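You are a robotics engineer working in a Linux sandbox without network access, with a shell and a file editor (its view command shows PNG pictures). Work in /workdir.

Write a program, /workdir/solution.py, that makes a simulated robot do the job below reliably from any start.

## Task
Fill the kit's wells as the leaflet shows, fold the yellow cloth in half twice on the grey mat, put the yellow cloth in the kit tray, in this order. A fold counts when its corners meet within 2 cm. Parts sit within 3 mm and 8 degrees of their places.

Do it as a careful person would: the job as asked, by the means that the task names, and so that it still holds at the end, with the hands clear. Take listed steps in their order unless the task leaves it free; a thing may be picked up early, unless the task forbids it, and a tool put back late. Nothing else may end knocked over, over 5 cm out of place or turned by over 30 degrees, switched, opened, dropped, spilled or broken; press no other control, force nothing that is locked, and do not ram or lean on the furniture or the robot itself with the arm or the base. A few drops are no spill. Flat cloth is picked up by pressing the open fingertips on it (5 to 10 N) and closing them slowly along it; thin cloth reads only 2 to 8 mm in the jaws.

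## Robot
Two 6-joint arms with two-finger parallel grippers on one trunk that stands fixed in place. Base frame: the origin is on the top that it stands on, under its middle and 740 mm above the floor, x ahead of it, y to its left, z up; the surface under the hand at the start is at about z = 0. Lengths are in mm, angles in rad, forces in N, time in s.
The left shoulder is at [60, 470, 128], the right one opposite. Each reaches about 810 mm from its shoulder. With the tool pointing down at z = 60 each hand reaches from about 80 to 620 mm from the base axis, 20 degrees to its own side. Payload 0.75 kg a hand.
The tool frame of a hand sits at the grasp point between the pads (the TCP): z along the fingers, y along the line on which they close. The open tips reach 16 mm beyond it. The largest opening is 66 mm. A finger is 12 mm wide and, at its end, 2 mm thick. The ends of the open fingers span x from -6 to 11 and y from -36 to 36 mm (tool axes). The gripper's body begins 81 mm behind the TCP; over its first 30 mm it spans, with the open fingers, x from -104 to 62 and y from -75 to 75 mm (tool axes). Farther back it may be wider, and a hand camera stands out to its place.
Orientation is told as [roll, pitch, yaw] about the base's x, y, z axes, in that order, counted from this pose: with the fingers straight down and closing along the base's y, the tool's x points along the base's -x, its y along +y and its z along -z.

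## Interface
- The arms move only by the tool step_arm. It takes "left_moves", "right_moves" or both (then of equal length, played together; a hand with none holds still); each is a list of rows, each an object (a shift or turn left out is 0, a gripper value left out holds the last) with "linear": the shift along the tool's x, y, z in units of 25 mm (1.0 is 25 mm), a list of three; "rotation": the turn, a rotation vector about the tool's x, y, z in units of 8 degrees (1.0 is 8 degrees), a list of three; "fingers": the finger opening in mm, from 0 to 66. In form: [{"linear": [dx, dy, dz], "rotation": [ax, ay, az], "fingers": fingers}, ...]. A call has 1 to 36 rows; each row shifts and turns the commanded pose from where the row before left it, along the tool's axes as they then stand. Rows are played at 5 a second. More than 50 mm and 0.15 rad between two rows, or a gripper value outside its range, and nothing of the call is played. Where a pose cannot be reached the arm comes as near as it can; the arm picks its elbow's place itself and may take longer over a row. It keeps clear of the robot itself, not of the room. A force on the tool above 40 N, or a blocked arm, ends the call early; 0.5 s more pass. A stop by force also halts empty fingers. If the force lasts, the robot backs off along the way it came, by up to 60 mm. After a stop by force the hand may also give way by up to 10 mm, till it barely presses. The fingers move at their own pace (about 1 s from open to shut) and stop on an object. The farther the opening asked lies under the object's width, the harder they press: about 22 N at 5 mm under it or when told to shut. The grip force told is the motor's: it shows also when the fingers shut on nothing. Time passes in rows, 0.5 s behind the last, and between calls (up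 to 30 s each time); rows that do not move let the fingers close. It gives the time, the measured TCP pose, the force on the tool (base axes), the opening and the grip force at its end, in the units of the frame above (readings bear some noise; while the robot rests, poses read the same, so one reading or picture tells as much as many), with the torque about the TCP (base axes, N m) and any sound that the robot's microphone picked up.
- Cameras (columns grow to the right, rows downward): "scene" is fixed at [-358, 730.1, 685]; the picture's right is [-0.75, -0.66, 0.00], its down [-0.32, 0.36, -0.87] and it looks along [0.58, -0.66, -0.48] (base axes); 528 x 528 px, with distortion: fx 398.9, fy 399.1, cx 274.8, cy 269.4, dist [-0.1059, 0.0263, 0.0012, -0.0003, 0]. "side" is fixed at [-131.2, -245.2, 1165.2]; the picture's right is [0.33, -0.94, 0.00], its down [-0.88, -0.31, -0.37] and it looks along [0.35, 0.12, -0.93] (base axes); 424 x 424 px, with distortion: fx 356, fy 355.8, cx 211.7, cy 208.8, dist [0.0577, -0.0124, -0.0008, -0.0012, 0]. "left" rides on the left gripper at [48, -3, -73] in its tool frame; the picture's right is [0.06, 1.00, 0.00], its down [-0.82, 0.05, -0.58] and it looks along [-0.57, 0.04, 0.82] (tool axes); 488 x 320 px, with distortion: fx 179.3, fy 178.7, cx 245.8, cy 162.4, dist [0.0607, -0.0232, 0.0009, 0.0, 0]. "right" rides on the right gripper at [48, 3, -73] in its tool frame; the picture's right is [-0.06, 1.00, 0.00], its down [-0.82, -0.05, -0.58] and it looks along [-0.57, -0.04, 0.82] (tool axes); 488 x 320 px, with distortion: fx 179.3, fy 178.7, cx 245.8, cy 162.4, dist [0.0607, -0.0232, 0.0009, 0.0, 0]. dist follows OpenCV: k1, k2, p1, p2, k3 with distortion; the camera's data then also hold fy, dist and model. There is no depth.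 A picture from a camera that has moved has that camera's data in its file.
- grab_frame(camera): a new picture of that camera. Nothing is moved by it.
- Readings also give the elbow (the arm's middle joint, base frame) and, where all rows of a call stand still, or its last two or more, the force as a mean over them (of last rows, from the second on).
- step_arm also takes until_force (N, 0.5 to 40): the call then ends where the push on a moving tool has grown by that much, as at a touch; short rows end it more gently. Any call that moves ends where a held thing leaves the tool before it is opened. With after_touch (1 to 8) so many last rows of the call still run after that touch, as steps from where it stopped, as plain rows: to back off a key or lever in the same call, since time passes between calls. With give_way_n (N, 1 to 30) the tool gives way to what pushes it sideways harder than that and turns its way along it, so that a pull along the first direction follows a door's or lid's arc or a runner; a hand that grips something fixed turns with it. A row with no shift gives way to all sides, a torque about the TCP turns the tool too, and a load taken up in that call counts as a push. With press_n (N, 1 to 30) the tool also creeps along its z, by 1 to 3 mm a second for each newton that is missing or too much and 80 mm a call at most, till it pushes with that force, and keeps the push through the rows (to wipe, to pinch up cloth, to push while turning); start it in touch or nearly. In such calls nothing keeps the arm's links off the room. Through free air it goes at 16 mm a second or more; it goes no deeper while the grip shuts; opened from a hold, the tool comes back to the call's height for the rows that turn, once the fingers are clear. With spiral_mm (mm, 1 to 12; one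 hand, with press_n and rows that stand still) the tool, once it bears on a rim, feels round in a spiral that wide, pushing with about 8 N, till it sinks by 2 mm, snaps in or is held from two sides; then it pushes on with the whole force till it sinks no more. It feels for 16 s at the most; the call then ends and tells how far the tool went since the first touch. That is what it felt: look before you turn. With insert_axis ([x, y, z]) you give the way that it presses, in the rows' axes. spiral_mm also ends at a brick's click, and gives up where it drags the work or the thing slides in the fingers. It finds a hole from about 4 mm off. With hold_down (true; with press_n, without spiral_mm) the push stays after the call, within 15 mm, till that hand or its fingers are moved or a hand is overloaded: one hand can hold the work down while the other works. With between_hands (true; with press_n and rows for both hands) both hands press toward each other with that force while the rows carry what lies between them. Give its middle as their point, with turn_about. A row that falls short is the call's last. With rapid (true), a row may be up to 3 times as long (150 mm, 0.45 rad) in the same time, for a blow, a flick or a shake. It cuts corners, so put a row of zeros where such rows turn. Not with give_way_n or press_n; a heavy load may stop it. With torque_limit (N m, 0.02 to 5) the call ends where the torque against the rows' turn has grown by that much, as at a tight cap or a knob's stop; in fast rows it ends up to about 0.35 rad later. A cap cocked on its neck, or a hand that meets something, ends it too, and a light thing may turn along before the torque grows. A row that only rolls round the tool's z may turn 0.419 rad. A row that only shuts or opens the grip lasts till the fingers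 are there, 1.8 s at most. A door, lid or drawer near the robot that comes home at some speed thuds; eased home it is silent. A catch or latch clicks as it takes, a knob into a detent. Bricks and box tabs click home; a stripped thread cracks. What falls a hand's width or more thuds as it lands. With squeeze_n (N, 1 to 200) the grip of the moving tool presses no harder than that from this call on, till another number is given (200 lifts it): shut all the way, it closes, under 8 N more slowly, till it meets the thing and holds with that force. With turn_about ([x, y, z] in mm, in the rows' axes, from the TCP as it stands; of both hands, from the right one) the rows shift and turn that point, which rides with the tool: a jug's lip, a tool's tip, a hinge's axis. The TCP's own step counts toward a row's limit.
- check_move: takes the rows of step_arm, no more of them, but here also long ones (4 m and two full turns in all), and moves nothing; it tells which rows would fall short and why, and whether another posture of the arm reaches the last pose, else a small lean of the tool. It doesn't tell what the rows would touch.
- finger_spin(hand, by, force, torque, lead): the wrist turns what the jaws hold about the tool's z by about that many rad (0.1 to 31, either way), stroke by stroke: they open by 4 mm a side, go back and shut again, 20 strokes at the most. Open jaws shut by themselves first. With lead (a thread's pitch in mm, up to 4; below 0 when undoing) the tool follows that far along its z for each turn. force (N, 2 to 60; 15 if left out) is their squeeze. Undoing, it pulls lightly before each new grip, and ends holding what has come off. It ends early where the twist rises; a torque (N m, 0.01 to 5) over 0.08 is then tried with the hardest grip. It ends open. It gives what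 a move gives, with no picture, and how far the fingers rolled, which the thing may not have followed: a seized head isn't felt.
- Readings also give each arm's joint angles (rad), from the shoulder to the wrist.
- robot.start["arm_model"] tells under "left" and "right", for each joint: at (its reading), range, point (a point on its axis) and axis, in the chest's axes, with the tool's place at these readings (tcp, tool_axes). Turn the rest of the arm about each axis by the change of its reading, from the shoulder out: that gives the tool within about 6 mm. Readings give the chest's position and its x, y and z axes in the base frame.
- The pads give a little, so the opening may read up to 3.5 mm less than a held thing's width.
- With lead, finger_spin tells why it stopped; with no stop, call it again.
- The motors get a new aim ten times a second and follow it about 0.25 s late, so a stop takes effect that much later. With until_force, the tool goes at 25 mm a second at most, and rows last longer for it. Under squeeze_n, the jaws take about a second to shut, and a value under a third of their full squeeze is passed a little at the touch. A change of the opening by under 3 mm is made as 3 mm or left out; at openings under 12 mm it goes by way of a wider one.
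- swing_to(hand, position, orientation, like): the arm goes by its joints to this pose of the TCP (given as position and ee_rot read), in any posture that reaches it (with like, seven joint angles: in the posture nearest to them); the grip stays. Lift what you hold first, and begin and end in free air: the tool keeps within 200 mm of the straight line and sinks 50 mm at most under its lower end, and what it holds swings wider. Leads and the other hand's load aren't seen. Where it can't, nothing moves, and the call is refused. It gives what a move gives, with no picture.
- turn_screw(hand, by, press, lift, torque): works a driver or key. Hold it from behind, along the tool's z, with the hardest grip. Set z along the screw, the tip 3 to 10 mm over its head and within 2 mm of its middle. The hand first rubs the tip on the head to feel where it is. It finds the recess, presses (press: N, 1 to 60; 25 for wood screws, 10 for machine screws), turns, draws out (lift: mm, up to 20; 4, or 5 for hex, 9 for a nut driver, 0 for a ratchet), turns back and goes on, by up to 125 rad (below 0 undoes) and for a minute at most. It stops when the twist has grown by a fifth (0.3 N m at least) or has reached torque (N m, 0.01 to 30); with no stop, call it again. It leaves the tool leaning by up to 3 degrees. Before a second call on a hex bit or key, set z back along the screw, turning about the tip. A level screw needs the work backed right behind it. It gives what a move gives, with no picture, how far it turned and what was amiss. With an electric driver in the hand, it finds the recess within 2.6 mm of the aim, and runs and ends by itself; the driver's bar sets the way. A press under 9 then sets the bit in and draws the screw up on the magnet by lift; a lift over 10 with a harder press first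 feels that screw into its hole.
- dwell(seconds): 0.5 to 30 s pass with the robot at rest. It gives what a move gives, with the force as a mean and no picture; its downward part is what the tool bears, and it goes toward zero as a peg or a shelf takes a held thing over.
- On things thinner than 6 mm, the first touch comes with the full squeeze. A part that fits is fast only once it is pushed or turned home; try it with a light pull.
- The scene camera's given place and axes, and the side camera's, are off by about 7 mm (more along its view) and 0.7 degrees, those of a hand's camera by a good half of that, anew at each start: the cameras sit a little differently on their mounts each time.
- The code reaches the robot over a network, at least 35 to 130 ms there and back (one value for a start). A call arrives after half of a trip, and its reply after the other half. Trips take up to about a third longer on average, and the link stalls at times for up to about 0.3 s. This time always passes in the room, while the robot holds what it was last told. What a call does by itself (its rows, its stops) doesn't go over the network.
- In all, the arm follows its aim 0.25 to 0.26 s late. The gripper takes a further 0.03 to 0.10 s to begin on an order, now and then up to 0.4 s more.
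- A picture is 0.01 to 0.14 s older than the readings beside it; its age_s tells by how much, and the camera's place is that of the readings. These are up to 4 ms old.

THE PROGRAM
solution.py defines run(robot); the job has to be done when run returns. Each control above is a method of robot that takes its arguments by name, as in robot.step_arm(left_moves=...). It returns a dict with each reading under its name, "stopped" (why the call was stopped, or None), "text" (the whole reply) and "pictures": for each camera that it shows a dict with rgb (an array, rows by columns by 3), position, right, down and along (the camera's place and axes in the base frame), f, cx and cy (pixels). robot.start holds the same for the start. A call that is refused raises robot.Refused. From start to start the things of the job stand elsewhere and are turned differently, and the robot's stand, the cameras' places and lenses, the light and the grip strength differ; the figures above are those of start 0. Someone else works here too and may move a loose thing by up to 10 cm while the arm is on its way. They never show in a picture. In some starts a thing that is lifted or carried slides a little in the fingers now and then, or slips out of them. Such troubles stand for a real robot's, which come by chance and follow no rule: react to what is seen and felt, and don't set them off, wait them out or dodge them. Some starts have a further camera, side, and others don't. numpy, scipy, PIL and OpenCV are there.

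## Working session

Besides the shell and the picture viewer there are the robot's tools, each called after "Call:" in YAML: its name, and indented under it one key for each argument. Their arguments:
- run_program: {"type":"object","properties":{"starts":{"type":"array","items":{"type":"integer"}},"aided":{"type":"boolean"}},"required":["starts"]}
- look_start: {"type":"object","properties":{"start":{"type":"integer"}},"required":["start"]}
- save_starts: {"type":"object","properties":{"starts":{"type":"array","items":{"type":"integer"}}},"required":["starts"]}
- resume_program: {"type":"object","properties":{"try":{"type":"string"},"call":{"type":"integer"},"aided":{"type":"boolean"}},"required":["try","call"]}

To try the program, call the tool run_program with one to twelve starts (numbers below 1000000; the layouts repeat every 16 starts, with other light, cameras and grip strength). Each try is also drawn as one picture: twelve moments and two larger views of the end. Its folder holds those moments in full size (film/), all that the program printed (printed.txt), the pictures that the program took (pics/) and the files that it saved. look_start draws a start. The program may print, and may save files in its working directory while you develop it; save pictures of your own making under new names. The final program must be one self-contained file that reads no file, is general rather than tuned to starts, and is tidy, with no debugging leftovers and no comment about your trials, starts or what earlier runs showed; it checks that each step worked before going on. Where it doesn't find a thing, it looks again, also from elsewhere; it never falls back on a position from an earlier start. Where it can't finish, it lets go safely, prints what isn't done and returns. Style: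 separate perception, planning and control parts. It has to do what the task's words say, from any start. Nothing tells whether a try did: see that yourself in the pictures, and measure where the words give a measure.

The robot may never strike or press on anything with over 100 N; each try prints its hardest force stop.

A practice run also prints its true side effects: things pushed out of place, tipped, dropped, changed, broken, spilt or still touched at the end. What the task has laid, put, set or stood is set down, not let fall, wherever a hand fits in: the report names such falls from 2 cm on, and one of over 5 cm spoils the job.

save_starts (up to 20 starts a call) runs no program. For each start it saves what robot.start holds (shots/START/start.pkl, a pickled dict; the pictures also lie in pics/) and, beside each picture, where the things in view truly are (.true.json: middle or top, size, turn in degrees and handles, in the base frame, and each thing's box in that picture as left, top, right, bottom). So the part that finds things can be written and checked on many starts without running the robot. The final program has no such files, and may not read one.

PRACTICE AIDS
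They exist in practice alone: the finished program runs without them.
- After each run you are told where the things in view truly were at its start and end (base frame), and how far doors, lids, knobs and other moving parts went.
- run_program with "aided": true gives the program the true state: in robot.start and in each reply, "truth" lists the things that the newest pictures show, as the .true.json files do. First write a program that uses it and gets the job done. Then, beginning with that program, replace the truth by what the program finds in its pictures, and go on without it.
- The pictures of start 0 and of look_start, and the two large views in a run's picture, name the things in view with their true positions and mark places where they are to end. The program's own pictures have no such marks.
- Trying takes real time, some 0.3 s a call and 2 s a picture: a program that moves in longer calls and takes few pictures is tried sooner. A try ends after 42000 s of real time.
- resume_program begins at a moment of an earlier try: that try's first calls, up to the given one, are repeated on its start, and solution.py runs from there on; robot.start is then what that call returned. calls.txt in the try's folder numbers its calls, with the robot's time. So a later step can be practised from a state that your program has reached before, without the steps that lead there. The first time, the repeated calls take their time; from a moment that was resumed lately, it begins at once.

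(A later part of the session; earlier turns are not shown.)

```bash
cd /workdir; ls; wc -l src/*.py
```

```text
dev
exps
old
pics
runs
shots
solution.py
src
start0
   246 src/10_geometry.py
    55 src/20_parts.py
   221 src/30_views.py
   173 src/35_scene.py
   119 src/40_find_parts.py
   137 src/45_find_cloth.py
   225 src/50_paths.py
   339 src/55_cloth_plans.py
   246 src/60_control.py
    36 src/80_job.py
   125 src/82_kit.py
   180 src/84_cloth.py
  2102 total
```

```bash
cd /workdir; cat src/55_cloth_plans.py
```

```text
# ======================================================================================
# Planning: sweeps with the cloth
# ======================================================================================

# How a hand may lean: about the line on which its fingers close, and toward the inner finger.
PINCH_LEANS = grid([0, -7, 7, -14, 14, -21, 21, -28, 28], [0]) * DEG
FREE_LEANS = np.r_[grid([0, -7, 7, -14, 14, -21, 21, -28, 28, -38, 38, -50, 50], [0]), grid([0, -14, 14, -28, 28, -42, 42], [-18, 18]),
                   grid([0, -20, 20, -38, 38], [-38, 38])] * DEG
HOVER = 90.0
RELEASE_GAP, DRAW_OFF = 14.0, 24.0
IMPOSSIBLE = -500


class P_:
    gap, fold_gap, stow_gap = 40, 44, 44
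    height = 6
    inset1, inset2, offset1, offset2, height1, height2, lean1, lean2 = 20, 18, 2.5, 3, 7, 9, 0, 0
    hands2, press2 = 2, 9
    stow_inset, stow_keep, stow_press, stow_height = 16, 1, 7, 10
    rounds = 12


@dataclass
class Stop:
    """A place that the fingertips pass and the way from them in which the inner finger lies.

    The hand may turn from that way by play, and should lean toward the inner finger by lean.
    """
    point: np.ndarray
    inner: np.ndarray
    play: float = 0.0
    lean: float = 0.0


@dataclass
class Sweep:
    """The tool poses of one hand from its pinch to its release; side is that of the inner finger along the tool's y."""
    poses: list
    surfaces: list
    side: int
    gap: float
    merit: float


def rate(room, ease=1.0):
    """What it costs to have this little room round an arm, and this little ease in its joints."""
    return room - 16 + 30 * np.minimum(ease - 0.3, 0) - 1e3 * ((room < 2) | (ease < 0.04))


class Choices:
    """All ways in which a hand can stand at each of its stops, and how good they are by room and reach."""

    def __init__(self, arm, scene, stops, gap, side):
        self.side, self.gap, self.stages = side, gap, []
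        for stop in stops:
            body = hand_points(gap if stop is stops[0] else 8)
            if stop is stops[-1] and self.stages:
                body = np.r_[body, hand_points(RELEASE_GAP)[::2] - side * DRAW_OFF * Y]
            stances = np.array([(*lean, turn) for lean in (FREE_LEANS if self.stages else PINCH_LEANS) for turn in {0, -stop.play, stop.play}])
            yaw = bearing(side * stop.inner) - np.pi / 2
            poses = [tool_pose(stop.point, yaw + turn, pitch, -side * toward) * Pose(-TIP) for pitch, toward, turn in stances]
            poses = [pose.shifted(max(0.1 - pose(hand_points(8))[:, 2].min(), 0) * Z) for pose in poses]
            joints = np.array([arm.joints(pose) for pose in poses])
            ease = np.array([arm.margin(q) for q in joints])
            kept = np.flatnonzero(ease >= min(0.04, ease.max()))
            poses, surfaces = [poses[index] for index in kept], np.float32([arm.surfaces(q, body) for q in joints[kept]])
            merit = rate(self.room(scene, surfaces), ease[kept]) - 5 * norm((stances[kept] - [0, stop.lean, 0]) * [1, 1.5, 3])
            if not self.stages:
                above = [arm.joints(pose.shifted(HOVER * Z)) for pose in poses]
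                merit += rate(self.room(scene, np.array([arm.surfaces(q, body) for q in above])), np.array([arm.margin(q) for q in above])) / 2
                merit -= 20 * stances[kept, 0] ** 2
            good = np.argsort(-merit)[:40]
            self.stages.append(([poses[index] for index in good], joints[kept][good], surfaces[good], merit[good], stances[kept, 0][good]))

    @staticmethod
    def room(scene, surfaces):
        return room_for(scene, np.maximum(surfaces[:, 0], [-np.inf, -np.inf, 0]))

    def best(self, stiffness, others=None):
        """The best sweep, if twisting the cloth costs stiffness and the other arm has these surfaces at the stops."""
        totals, trails, last = np.zeros(1), [[]], None
        for index, (_, joints, surfaces, merit, pitches) in enumerate(self.stages):
            if others is not None:
                merit = merit + rate(room_beside(others[index], surfaces))
            table = totals[:, None] + merit
            if last is not None:
                steps = abs(last[0][:, None] - joints)[..., 3:].max(-1)
                table = table - 6 * steps - 1e3 * (steps > 2.6) - stiffness * abs(last[1][:, None] - pitches)
            totals, trails, last = table.max(0), [trails[before] + [choice] for choice, before in enumerate(table.argmax(0))], (joints, pitches)
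        chosen = list(zip(self.stages, trails[totals.argmax()]))
        return Sweep([stage[0][choice] for stage, choice in chosen], [stage[2][choice] for stage, choice in chosen],
                     self.side, self.gap, totals.max())


def merit_of(sweeps):
    return sum(sweep.merit for sweep in sweeps.values())


def best_sweeps(arms, scene, stops, gap, stiffness):
    """The best way to take one hand, or both together, through their stops, leaning as room and reach need."""
    choices = {name: [Choices(arms[name], scene, own, gap, side) for side in (1, -1)] for name, own in stops.items()}

    def best(name, others=None):
        return max((choice.best(stiffness, others) for choice in choices[name]), key=lambda sweep: sweep.merit)

    alone = {name: best(name) for name in stops}
    if len(stops) == 1 or merit_of(alone) < IMPOSSIBLE:
        return alone
    plans = []
    for first, second in itertools.permutations(stops):
        plan = {first: best(first, [[stop.point + np.outer(np.arange(0, 240, 20), Z)] * 2 for stop in stops[second]])}
        for name, other in ((second, first), (first, second), (second, first)):
            plan[name] = best(name, plan[other].surfaces)
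        plans.append(plan)
    return max(plans, key=merit_of)


def is_clear_between(arms, scene, sweeps):
    """Whether there is room and reach on the legs from stop to stop too."""
    paths = joint_paths(arms, {name: sweep.poses for name, sweep in sweeps.items()}, 200)
    surfaces = {name: np.array([arms[name].surfaces(q, hand_points(8)) for q in path]) for name, path in paths.items()}
    if len(sweeps) == 2 and min(room_beside(*pair) for pair in zip(*surfaces.values())) <= 0:
        return False
    return all(Choices.room(scene, surfaces[name]).min() > 0 and min(map(arms[name].margin, path)) > -0.1 for name, path in paths.items())


def plan_sweeps(arms, scene, stops, gap, stiffness=0.0):
    """The sweeps through the stops; None if there is no room or reach for them."""
    for part in ({name: own[:1] for name, own in stops.items()}, stops):
        sweeps = best_sweeps(arms, scene, part, gap, stiffness)
        if merit_of(sweeps) < IMPOSSIBLE:
            return None
    if not is_clear_between(arms, scene, sweeps):
        LOG("not clear between")
        return None
    return sweeps


# ======================================================================================
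# Planning: spreading the cloth
# ======================================================================================

def turning(start, end, share):
    return heading(bearing(start) + share * wrap(bearing(end) - bearing(start)))


def place_for_square(scene):
    """Where on the mat the cloth can be spread, with room for the hands beyond its far edge."""
    border = np.r_[outline(np.array([CLOTH_SIDE / 2, CLOTH_SIDE / 2, 5]) / 0.85, 30).clip(-CLOTH_SIDE / 2, CLOTH_SIDE / 2),
                   grid([CLOTH_SIDE / 2 + 6], np.linspace(-170, 170, 12), [5])]
    squares = [placed(*place) for place in grid(np.arange(170, 251, 5), np.arange(165, 206, 5), np.array([0, -4, -8]) * DEG)]
    return max(squares, key=lambda square: room_for(scene, square(border), most=18) - 0.1 * norm(square.p - [250, 165, 0]) + 20 * square.yaw)


def drag_stops(pinch, goal):
    """Stops that draw the cloth over the table by one corner, and come back a little so that the corner is laid out."""
    back = unit(pinch.point - goal)
    inner = heading(bearing(back) + np.clip(wrap(bearing(pinch.inner) - bearing(back)), -30 * DEG, 30 * DEG))
    return [pinch, Stop(pinch.point - 15 * back + 35 * Z, pinch.inner), Stop((pinch.point + goal) / 2 + 35 * Z, inner, 15 * DEG),
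            Stop(goal - 10 * back + 35 * Z, inner), Stop(goal + 25 * back + P_.height * Z, inner)]


def drag_options(outline, scene, square):
    """Corners and goals to draw them to, those first that open the cloth most and bring its far side within reach."""
    goals = square(grid([-155, -90, -20, 50, 105, 130, 155], [-190, -140, 130, 160, 190], [0]))
    options = []
    for corner, goal in itertools.product(outline.corners(), goals[(abs(scene.mat.inverse()(goals)) < MAT_HALF + [-70, -20, 1]).all(1)]):
        way, length = unit(goal - corner.tip), norm(goal - corner.tip)
        trail = np.linspace(corner.tip, goal, 12)[:, None] + np.linspace(70, 15, 12)[:, None, None] * np.array([[-1], [0], [1]]) * np.cross(Z, way)
        if length > 60 and room_for(scene, trail.reshape(-1, 3) + 15 * Z) > 0:
            drawn_out = min(((goal - outline.points) @ way).max(), 400) / 400
            farthest = square.inverse()(goal + CLOTH_SIDE * heading(bearing(way) + np.array([-142, 142]) * DEG))[:, 0].max()
            options.append((corner.merit + 0.6 * way @ unit(corner.tip - outline.centre) - 0.4 * way @ corner.inward + 2 * drawn_out
                            + 0.8 * way @ square.R[:, 0] - abs(farthest - 100) / 150, corner, goal))
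    return [option[1:] for option in sorted(options, key=lambda option: -option[0])]


def edge_options(outline, creased):
    """Pairs of corners to lift the cloth by, anticlockwise, those first that are likeliest to be the ends of one of its edges.

    Each comes with whether that is sure, which it isn't near the creased places.
    """
    corners, options = outline.corners(), []
    merits = {corner: corner.merit * all(norm((corner.tip - place)[:2]) > 70 for place in creased) for corner in corners}
    for first, second in itertools.permutations(corners, 2):
        edge, way = outline.edge(first, second), unit(second.tip - first.tip)
        if len(edge) <= len(outline.points) / 2 and 225 < norm(second.tip - first.tip) < 345:
            passed = max([c.merit for c in corners if 0 < (c.place - first.place) % len(outline.points) < len(edge) + 30], default=0)
            bow = abs(np.cross(edge - first.tip, way)[:, 2]).max()
            straight, whole = np.exp(-(bow / 30) ** 2), np.exp(-((norm(np.diff(edge, axis=0)).sum() - CLOTH_SIDE) / 30) ** 2)
            sure = min(merits[first], merits[second]) > 0.15 and bow < 24 and whole > 0.5
            options.append((merits[first] + merits[second] + straight + whole - 0.5 * passed + sure * (3 + way[1]), first, second, sure))
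    return [option[1:] for option in sorted(options, key=lambda option: -option[0])]


def spread_stops(pinches, square, way):
    """Stops that lift the cloth till it hangs from both hands, and lay it out along the square's x (way 1) or against it (-1).

    The held edge ends tucked in.  Against x there is room only for the part that touches down first.
    """
    ends = np.array([pinches[name].point for name in ("right", "left")])
    across, half, stops = unit(ends[1] - ends[0]), norm(ends[1] - ends[0]) / 2, {}
    inner = np.sign(pinches["left"].inner @ np.cross(across, Z)) * square.R[:, 0]
    path = ([(-175, 300), (-160, 240), (-10, 105), (63, 25), (103, P_.height)] if way > 0 else
            [(125, 300), (118, 238), (75, 222), (-35, 105), (-95, 14)])
    for name, side in (("right", -1), ("left", 1)):
        pinch, shift = pinches[name], -10 * (way < 0)
        halfway = (ends.mean(0) + square([path[0][0], shift, 0])) / 2 + side * (half - 3) * turning(across, square.R[:, 1], 0.5)
        stops[name] = [pinch, Stop(pinch.point - side * 3 * across + 70 * Z, pinch.inner, 20 * DEG),
                       Stop(halfway + 220 * Z, turning(pinch.inner, inner, 0.5), 20 * DEG)]
        stops[name] += [Stop(square([x, side * half + shift, z]), inner) for x, z in path]
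    return stops


def plan_spread(arms, scene, outline, square, first, second, sure):
    """The sweeps that spread the cloth by a pair of corners, and whether it should then lie flat; None if there are none."""
    inner = np.cross(Z, unit(second.tip - first.tip))
    points = [outline.foothold(corner.tip, inner, P_.gap) for corner in (first, second)]
    if any(point is None for point in points) or norm(points[0] - points[1]) < 190:
        return None
    for way, names in ((1 if sure else -1, ("right", "left")), (-1, ("left", "right"))):
        pinches = {name: Stop(point, inner) for name, point in zip(names, points)}
        sweeps = unit(pinches["left"].point - pinches["right"].point) @ square.R[:, 1] > -0.2 and plan_sweeps(
            arms, scene, spread_stops(pinches, square, way), P_.gap)
        if sweeps:
            LOG("SPREAD", way, sure, round(merit_of(sweeps)), names, [(c.tip[:2], WHICH(c)) for c in (first, second)])
            return "spread" if way > 0 else "shake", sweeps
    return None


def plan_slide(arms, scene, outline, square, first, second):
    """The sweep with which a fingertip draws one end of an edge toward where both hands can lift that edge; None if there is none."""
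    tips = np.array([first.tip, second.tip])
    goals = min(square([[(85, -147, 0), (85, 147, 0)], [(-125, 137, 0), (-125, -157, 0)]]), key=lambda goals: norm(goals - tips).sum())
    inner, chord = np.cross(Z, unit(tips[1] - tips[0])), norm(tips[1] - tips[0])
    for end in np.argsort(-norm(goals - tips) * np.where(goals[:, 1] < square.p[1], 3, 1)):
        tip, other = tips[end], tips[1 - end]
        shift = other + max(chord, norm(goals[end] - other)) * unit(goals[end] - other) - tip
        point = tip + 64 * inner + 30 * unit(other - tip)
        if norm(shift) > 20 and outline.at(outline.mask, point):
            shift *= min(140 / norm(shift), 1)
            for name, yaw in itertools.product(arms, (0, np.pi / 2)):
                sweeps = plan_sweeps(arms, scene, {name: [Stop(place, heading(yaw)) for place in (point, point + shift)]}, 0, 20)
                if sweeps:
                    LOG("SLIDE", name, tip, shift, WHICH((first, second)[end]))
                    return "slide", sweeps
    return None


def opening_moves(arms, scene, outline, square, creased):
    """Ways to open the cloth further, the best first: each as its kind and its sweeps."""
    edges = edge_options(outline, creased)[:5] if outline.area > 0.4 * CLOTH_SIDE ** 2 else []
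    for sure in (True, False):
        pairs = [edge[:2] for edge in edges if edge[2] == sure]
        yield from filter(None, (plan_spread(arms, scene, outline, square, *pair, sure) for pair in pairs))
        yield from filter(None, (plan_slide(arms, scene, outline, square, *pair) for pair in pairs if sure))
    for corner, goal in drag_options(outline, scene, square)[:60]:
        point = outline.foothold(corner.tip, corner.inward, P_.gap)
        for name in arms if point is not None else ():
            sweeps = plan_sweeps(arms, scene, {name: drag_stops(Stop(point, corner.inward, 15 * DEG), goal)}, P_.gap)
            if sweeps:
                LOG("DRAG", name, corner.tip, goal, WHICH(corner))
                yield "drag", sweeps


# ======================================================================================
# Planning: folding the cloth
# ======================================================================================

def laying_stops(line, spots, hang, laid, height, lean=0.0, by_way_of=()):
    """Stops that pinch the cloth at spots along a frame's y, lift it till it hangs, and lay it down behind another frame."""
    stops = {}
    for name, y in spots.items():
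        slack = y - np.sign(y)
        stops[name] = [Stop(line(y * Y), -line.R[:, 0]), Stop(line([0, slack, hang + 20]), -line.R[:, 0])]
        stops[name] += [Stop(point, -laid.R[:, 0]) for point in by_way_of]
        stops[name] += [Stop(laid([x, slack, z]), -laid.R[:, 0], 0, share * lean)
                        for x, z, share in ((-hang - 40, hang + 20, 0), (-hang - 20, hang - 12, 0), (-70, 42, 0.6), (0, height, 1))]
    return stops


def line_across(start, end):
    """A frame midway between two points with its y toward the second, and half their distance."""
    return placed(*(start + end)[:2] / 2, bearing(np.cross(end - start, Z))), norm(end - start) / 2


def plan_fold(arms, scene, outline, first):
    """The sweeps that pinch the cloth along its middle, so that its halves hang together, and lay it down so; None if there are none.

    The first middle is measured from the near edge, as the far one lies tucked in.
    """
    tips = outline.quad(X if first else Y)
    starts, sides = tips[[0, 3]], tips[[1, 2]] - tips[[0, 3]]
    if first:
        line, half = line_across(*starts + (148 - P_.offset1) * unit(sides))
        spots = {"right": P_.inset1 - half, "left": half - P_.inset1}
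        places = [placed(x, y, 0) for x in (265, 250, 235) for y in (80, 95)]
    else:
        line, half = line_across(*starts + sides / 2 - P_.offset2 * unit(sides))
        spots = {"right": half - P_.inset2, "left": P_.inset2 - half} if P_.hands2 == 2 else {"right": 0}
        places = [placed(x, y, np.pi / 2) for x in (205, 190, 220) for y in (85, 100)]
    for laid in places:
        stops = laying_stops(line, spots, (CLOTH_SIDE - P_.fold_gap) / 2, laid, *((P_.height1, P_.lean1) if first else (P_.height2, P_.lean2)))
        sweeps = plan_sweeps(arms, scene, stops, P_.fold_gap, 20)
        if sweeps:
            LOG("FOLD", laid.p, round(merit_of(sweeps)), {n: np.round(s.poses[0].R[:, 2] * 100) for n, s in sweeps.items()})
            return sweeps
    return None


def plan_stow(arms, scene, outline, laid=None):
    """The sweep that lifts the folded cloth by its thick edge and lays it in the tray's bay."""
    edge, _ = line_across(*outline.quad(Y)[1:3])
    over = () if laid else scene.tray([[40, 225, 245], [0, 110, 245], [-32, -70, 200]])
    laid = laid or scene.tray * placed(-32, 62, np.pi / 2).shifted(TRAY_FLOOR * Z)
    stops = laying_stops(edge * Pose(-P_.stow_inset * X), {"right": 0}, 122, laid, P_.stow_height, 0, over)
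    return plan_sweeps(arms, scene, stops, P_.stow_gap, 20)


def cloth_lookouts(arm, spot, spread):
    """Tool poses from which a hand's camera sees the table round a spot, strip by strip, from as nearly above as it can."""
    toward = np.sign(arm.shoulder[1])
    poses = []
    for x, y in np.array([(-0.45, 0.95), (0.45, 0.3), (-0.45, -0.3), (0.45, -0.95)]) * [spread, toward * spread]:
        target = at_height(spot, 0) + [x, y, 0]
        options = (gaze(arm, target + [0, toward * 70, height] + back * unit((arm.shoulder - target) * [1, 1, 0]), target, -toward * 90 * DEG)
                   for back in (0, 40, -40, 80, -80, 120, 170, 230, 300) for height in (330, 290))
        poses += itertools.islice((pose for pose in options if arm.margin(arm.joints(pose)) > 0.06), 1)
    return poses


def gaze(arm, eye, spot, yaw):
    """A tool pose with the camera at eye that has a spot in the part of its picture that the fingers leave free."""
    level = tool_pose([0, 0, 0], yaw).R
    sight, wanted = level @ unit([-0.25, 0, 1]), unit(spot - eye)
    R = rotation(unit(np.cross(sight, wanted)) * np.arccos(sight @ wanted)) @ level
    return Pose(eye - R @ arm.mount.p, R)
```

```bash
cd /workdir; cat src/84_cloth.py; cat exps/025.py
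```

```text
# ======================================================================================
# The job: the cloth
# ======================================================================================

PARKS = {"left": tool_pose([300, 400, 230], -60 * DEG), "right": tool_pose([260, -330, 230], 45 * DEG)}


class Grips:
    """The hands as they pinch, carry and release the cloth."""

    def __init__(self, driver, scene):
        self.driver, self.scene, self.hands = driver, scene, driver.hands

    def park(self, name):
        if norm(self.hands[name].goal.p - PARKS[name].p) > 30:
            self.driver.swing(self.scene, name, PARKS[name], FULL_GAP)

    def approach(self, sweeps, outline):
        """Brings the hands above their pinches; tells if the cloth still lies there."""
        if "right" not in sweeps:
            self.park("right")
        elif norm((self.hands["left"].goal.p - sweeps["right"].poses[0].p)[:2]) < 300:
            self.park("left")
        for name in sorted(sweeps, reverse=True):
            self.driver.swing(self.scene, name, sweeps[name].poses[0].shifted(HOVER * Z), sweeps[name].gap)
        return not any([outline.has_moved(self.driver.look(name)) for name in sweeps])

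    def set_down(self, sweeps, tolerance, force):
        """Presses the fingertips on the cloth."""
        above = {name: sweep.poses[0].shifted(12 * Z) for name, sweep in sweeps.items()}
        self.driver.move({name: pose.shifted(20 * Z) for name, pose in above.items()}, speed=120)
        for name in sweeps:
            self.hands[name].accept()
        if self.driver.move(above, speed=50):
            raise Hindered("a hand met something")
        self.driver.settle(above, tolerance=tolerance, tries=4, upright=0)
        self.driver.press({name: sweep.poses[0] for name, sweep in sweeps.items()}, force)

    def pinch(self, sweeps, tolerance=2.0, keep=0, force=6):
        """Presses the open fingertips on the cloth and shuts them along it; gives the least thickness that a hand then holds."""
        self.set_down(sweeps, tolerance, force)
        touched = {name: sweep.poses[0].inverse()(self.hands[name].pose(TIP)) - TIP for name, sweep in sweeps.items()}
        self.driver.slide_fingers({name: keep * sweep.side for name, sweep in sweeps.items()}, 0)
        self.driver.relax()
        LOG("pinched", *[f"{name[0]} {touched[name] * [1, -sweep.side, -1]} {round(self.hands[name].force[2])}N gap {self.hands[name].gap}" for name, sweep in sweeps.items()])
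        return min(self.hands[name].gap for name in sweeps)

    def slide(self, sweeps):
        """Draws the cloth along under the shut fingertips."""
        self.set_down(sweeps, 3.0, 6)
        self.driver.move({name: sweep.poses[1] for name, sweep in sweeps.items()}, speed=50)
        LOG("slid", [(self.hands[name].pose(TIP), self.hands[name].force) for name in sweeps])
        self.driver.relax()
        self.lift(sweeps)

    def carry(self, sweeps, first, last=None, speed=110):
        """Takes the hands through some of their stops together, to the end even if the cloth slips from one."""
        routes = {name: sweep.poses[first:last] for name, sweep in sweeps.items()}
        for _ in range(4):
            if not self.driver.move(routes, speed):
                return
            passed = min(np.argmin([norm(pose.p - self.hands[name].pose.p) for pose in route]) for name, route in routes.items())
            routes = {name: route[passed:] for name, route in routes.items()}

    def land(self, sweeps):
        """Corrects the height at which the hands have come to rest."""
        self.driver.settle({name: sweep.poses[-1] for name, sweep in sweeps.items()}, tolerance=1.5, tries=2, upright=1)
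        LOG("landed", {name: (self.hands[name].pose(TIP) - sweep.poses[-1](TIP), self.hands[name].gap) for name, sweep in sweeps.items()})

    def lift(self, names):
        self.driver.move({name: self.hands[name].goal.shifted(70 * Z) for name in names}, speed=80)

    def open_out(self, sweeps):
        """Opens the outer fingers, so that the pinched ridges lie flat again."""
        self.driver.slide_fingers({name: sweep.side for name, sweep in sweeps.items()}, P_.gap + 4)
        self.lift(sweeps)

    def draw_off(self, sweeps):
        """Opens the hands a little and draws them on, so that the pinched ridge falls over as a fold."""
        self.driver.grip(dict.fromkeys(sweeps, RELEASE_GAP))
        self.driver.move({name: self.hands[name].goal.shifted(3 * Z - DRAW_OFF * sweep.side * unit(sweep.poses[-1].R[:, 1] * [1, 1, 0]))
                          for name, sweep in sweeps.items()}, speed=60)
        self.lift(sweeps)


class Cloth:
    """Spreads and folds the cloth, and lays it in the tray."""

    def __init__(self, driver, scene, views):
        self.driver, self.scene, self.arms = driver, scene, driver.arms
        self.grips = Grips(driver, scene)
        self.square, self.creased = place_for_square(scene), []
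        self.outline = Outline(views, scene, scene.mat.p, 500, 4)

    def look(self, spot, spread, name="left"):
        """Finds the cloth's outline round a spot."""
        self.grips.park(OTHER[name])
        views = []
        for _ in range(3):
            for pose in cloth_lookouts(self.arms[name], spot, spread):
                self.driver.swing(self.scene, name, pose, FULL_GAP)
                views.append(self.driver.look(name))
            self.outline = Outline(views, self.scene, spot, 400, 2)
            if self.outline.sure.mean() > 0.97:
                break
            spot = self.outline.points[~self.outline.sure].mean(0)
        LOOKED(self, len(views))

    def is_spread(self):
        """Whether the cloth lies flat and square, but for the tuck in its far edge."""
        (right, _, left, near), skew, stray = self.outline.shape(X, 210)
        return 282 < near < 312 and (left + right) / 2 > 250 and min(left, right) > 235 and skew < 5 * DEG and stray < 8

    def take(self, sweeps, least=0.7, *manner):
        """Pinches the cloth; tells if all hands hold it at least so thick, and else leaves them clear of it."""
        if not (sweeps and self.grips.approach(sweeps, self.outline)):
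            return False
        if self.grips.pinch(sweeps, *manner) > least:
            return True
        LOG("MISSED")
        self.driver.slide_fingers(dict.fromkeys(sweeps, 0), P_.gap + 4)
        self.grips.lift(sweeps)
        return False

    def open_further(self, kind, sweeps):
        """Makes one of the opening moves; tells if it could."""
        if kind == "slide":
            if not self.grips.approach(sweeps, self.outline):
                return False
            self.grips.slide(sweeps)
            return True
        if not self.take(sweeps):
            return False
        self.grips.carry(sweeps, 1, 4, speed=150)
        SNAP("open hang", self.square, tuple(sweeps))
        self.grips.carry(sweeps, 4)
        self.grips.land(sweeps)
        self.creased = [sweep.poses[-1](TIP) for sweep in sweeps.values() if kind != "drag"]
        (self.grips.draw_off if kind == "spread" else self.grips.open_out)(sweeps)
        return True

    def flatten(self):
        """Draws the cloth out by one corner, then spreads it by two, till it lies flat."""
        failures = slides = 0
        for _ in range(P_.rounds):
            moves = (move for move in opening_moves(self.arms, self.scene, self.outline, self.square, self.creased) if move[0] != "slide" or slides < 3)
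            kind, sweeps = next(itertools.islice(moves, failures // 2, None), (None, None))
            try:
                done = sweeps and self.open_further(kind, sweeps)
            except Hindered as reason:
                LOG("HINDERED", reason)
                self.driver.relax()
                self.grips.lift(sweeps)
                done = False
            failures, slides = 0 if done else failures + 1, slides + 1 if kind == "slide" else 0
            self.look(self.square.p - 15 * X, 150)
            if kind == "spread" and done and self.is_spread():
                return True
        return False

    def lay(self, sweeps, tag, *manner):
        if not self.take(sweeps, *manner):
            return False
        SNAP(tag + " pinch", placed(0, 0, 0), tuple(sweeps))
        self.grips.carry(sweeps, 1, -3, speed=100)
        SNAP(tag + " hang", placed(0, 0, 0), tuple(sweeps))
        self.grips.carry(sweeps, -3, speed=100)
        self.grips.land(sweeps)
        SNAP(tag + " land", placed(0, 0, 0), tuple(sweeps))
        self.grips.draw_off(sweeps)
        self.creased = []
        return True

    def fold(self, first):
        sweeps = plan_fold(self.arms, self.scene, self.outline, first)
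        done = self.lay(sweeps, f"fold{2 - first}", *((0.7, 0.8, 0, 6) if first else (3.4, 0.8, 0, P_.press2)))
        self.look(np.array([200, 80 if first else 30, 0]) if done else self.outline.centre, 90)
        return done
import sys; sys.path.insert(0,'/workdir/dev')
from cl import *
def body(r):
    k=START%12
    d,scene,views=parts_first(r)
    c=Cloth(d,scene,views); look=c.look
    def capped(*a,**kw):
        look(*a,**kw)
        if r.time>600 and r.stage=='open': raise TimeUp
    c.look=capped
    press=8+5*(k%2); r.say('press2',press,'square',c.square.p)
    STOW=[(16,1,44,9),(16,0,44,9),(10,1,36,5),(30,0,44,12)]
    try:
        c.look(c.outline.centre,130)
        for trial in range(4):
            r.stage='open'
            if not c.flatten(): continue
            r.say('FLAT'); r.stage='fold1'
            if not (c.fold(True) or c.fold(True)): continue
            r.say('RESULT1',ints(apart(r)[:2]))
            if apart(r)[1]>45: continue
            r.stage='fold2'; P_.hands2=1 if (k//2+trial)%3==2 else 2
            if P_.hands2==2 and not plan_fold(c.arms,scene,c.outline,False): P_.hands2=1
            for P_.press2 in (press,15,20):
                r.say('press2',P_.press2,'hands',P_.hands2)
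                if c.fold(False): break
            else: continue
            worst=stack(r,f'RESULT2 hands {P_.hands2}')
            for j in range(2):
                if worst>50: break
                last=j==1 or r.time>580
                v=(k+j*(1+k//4)+trial)%4; P_.stow_inset,P_.stow_keep,P_.stow_gap,P_.stow_press=STOW[v]; r.stage=f'stow{v}'
                sw=plan_stow(c.arms,scene,c.outline,None if last else placed(205,75,np.pi/2))
                if not c.lay(sw,r.stage,0.7,1.5,P_.stow_keep,P_.stow_press): r.say('no stow',bool(sw)); break
                c.look(scene.tray([-40,0,0]),50,'right') if last else c.look(np.array([200,30,0]),90)
                worst=stack(r,f'RESULT3 v{v} tray {last}')
                if last: return
            if r.time>480: return
    except TimeUp: r.say('time up')
run=harnessed(body)
```

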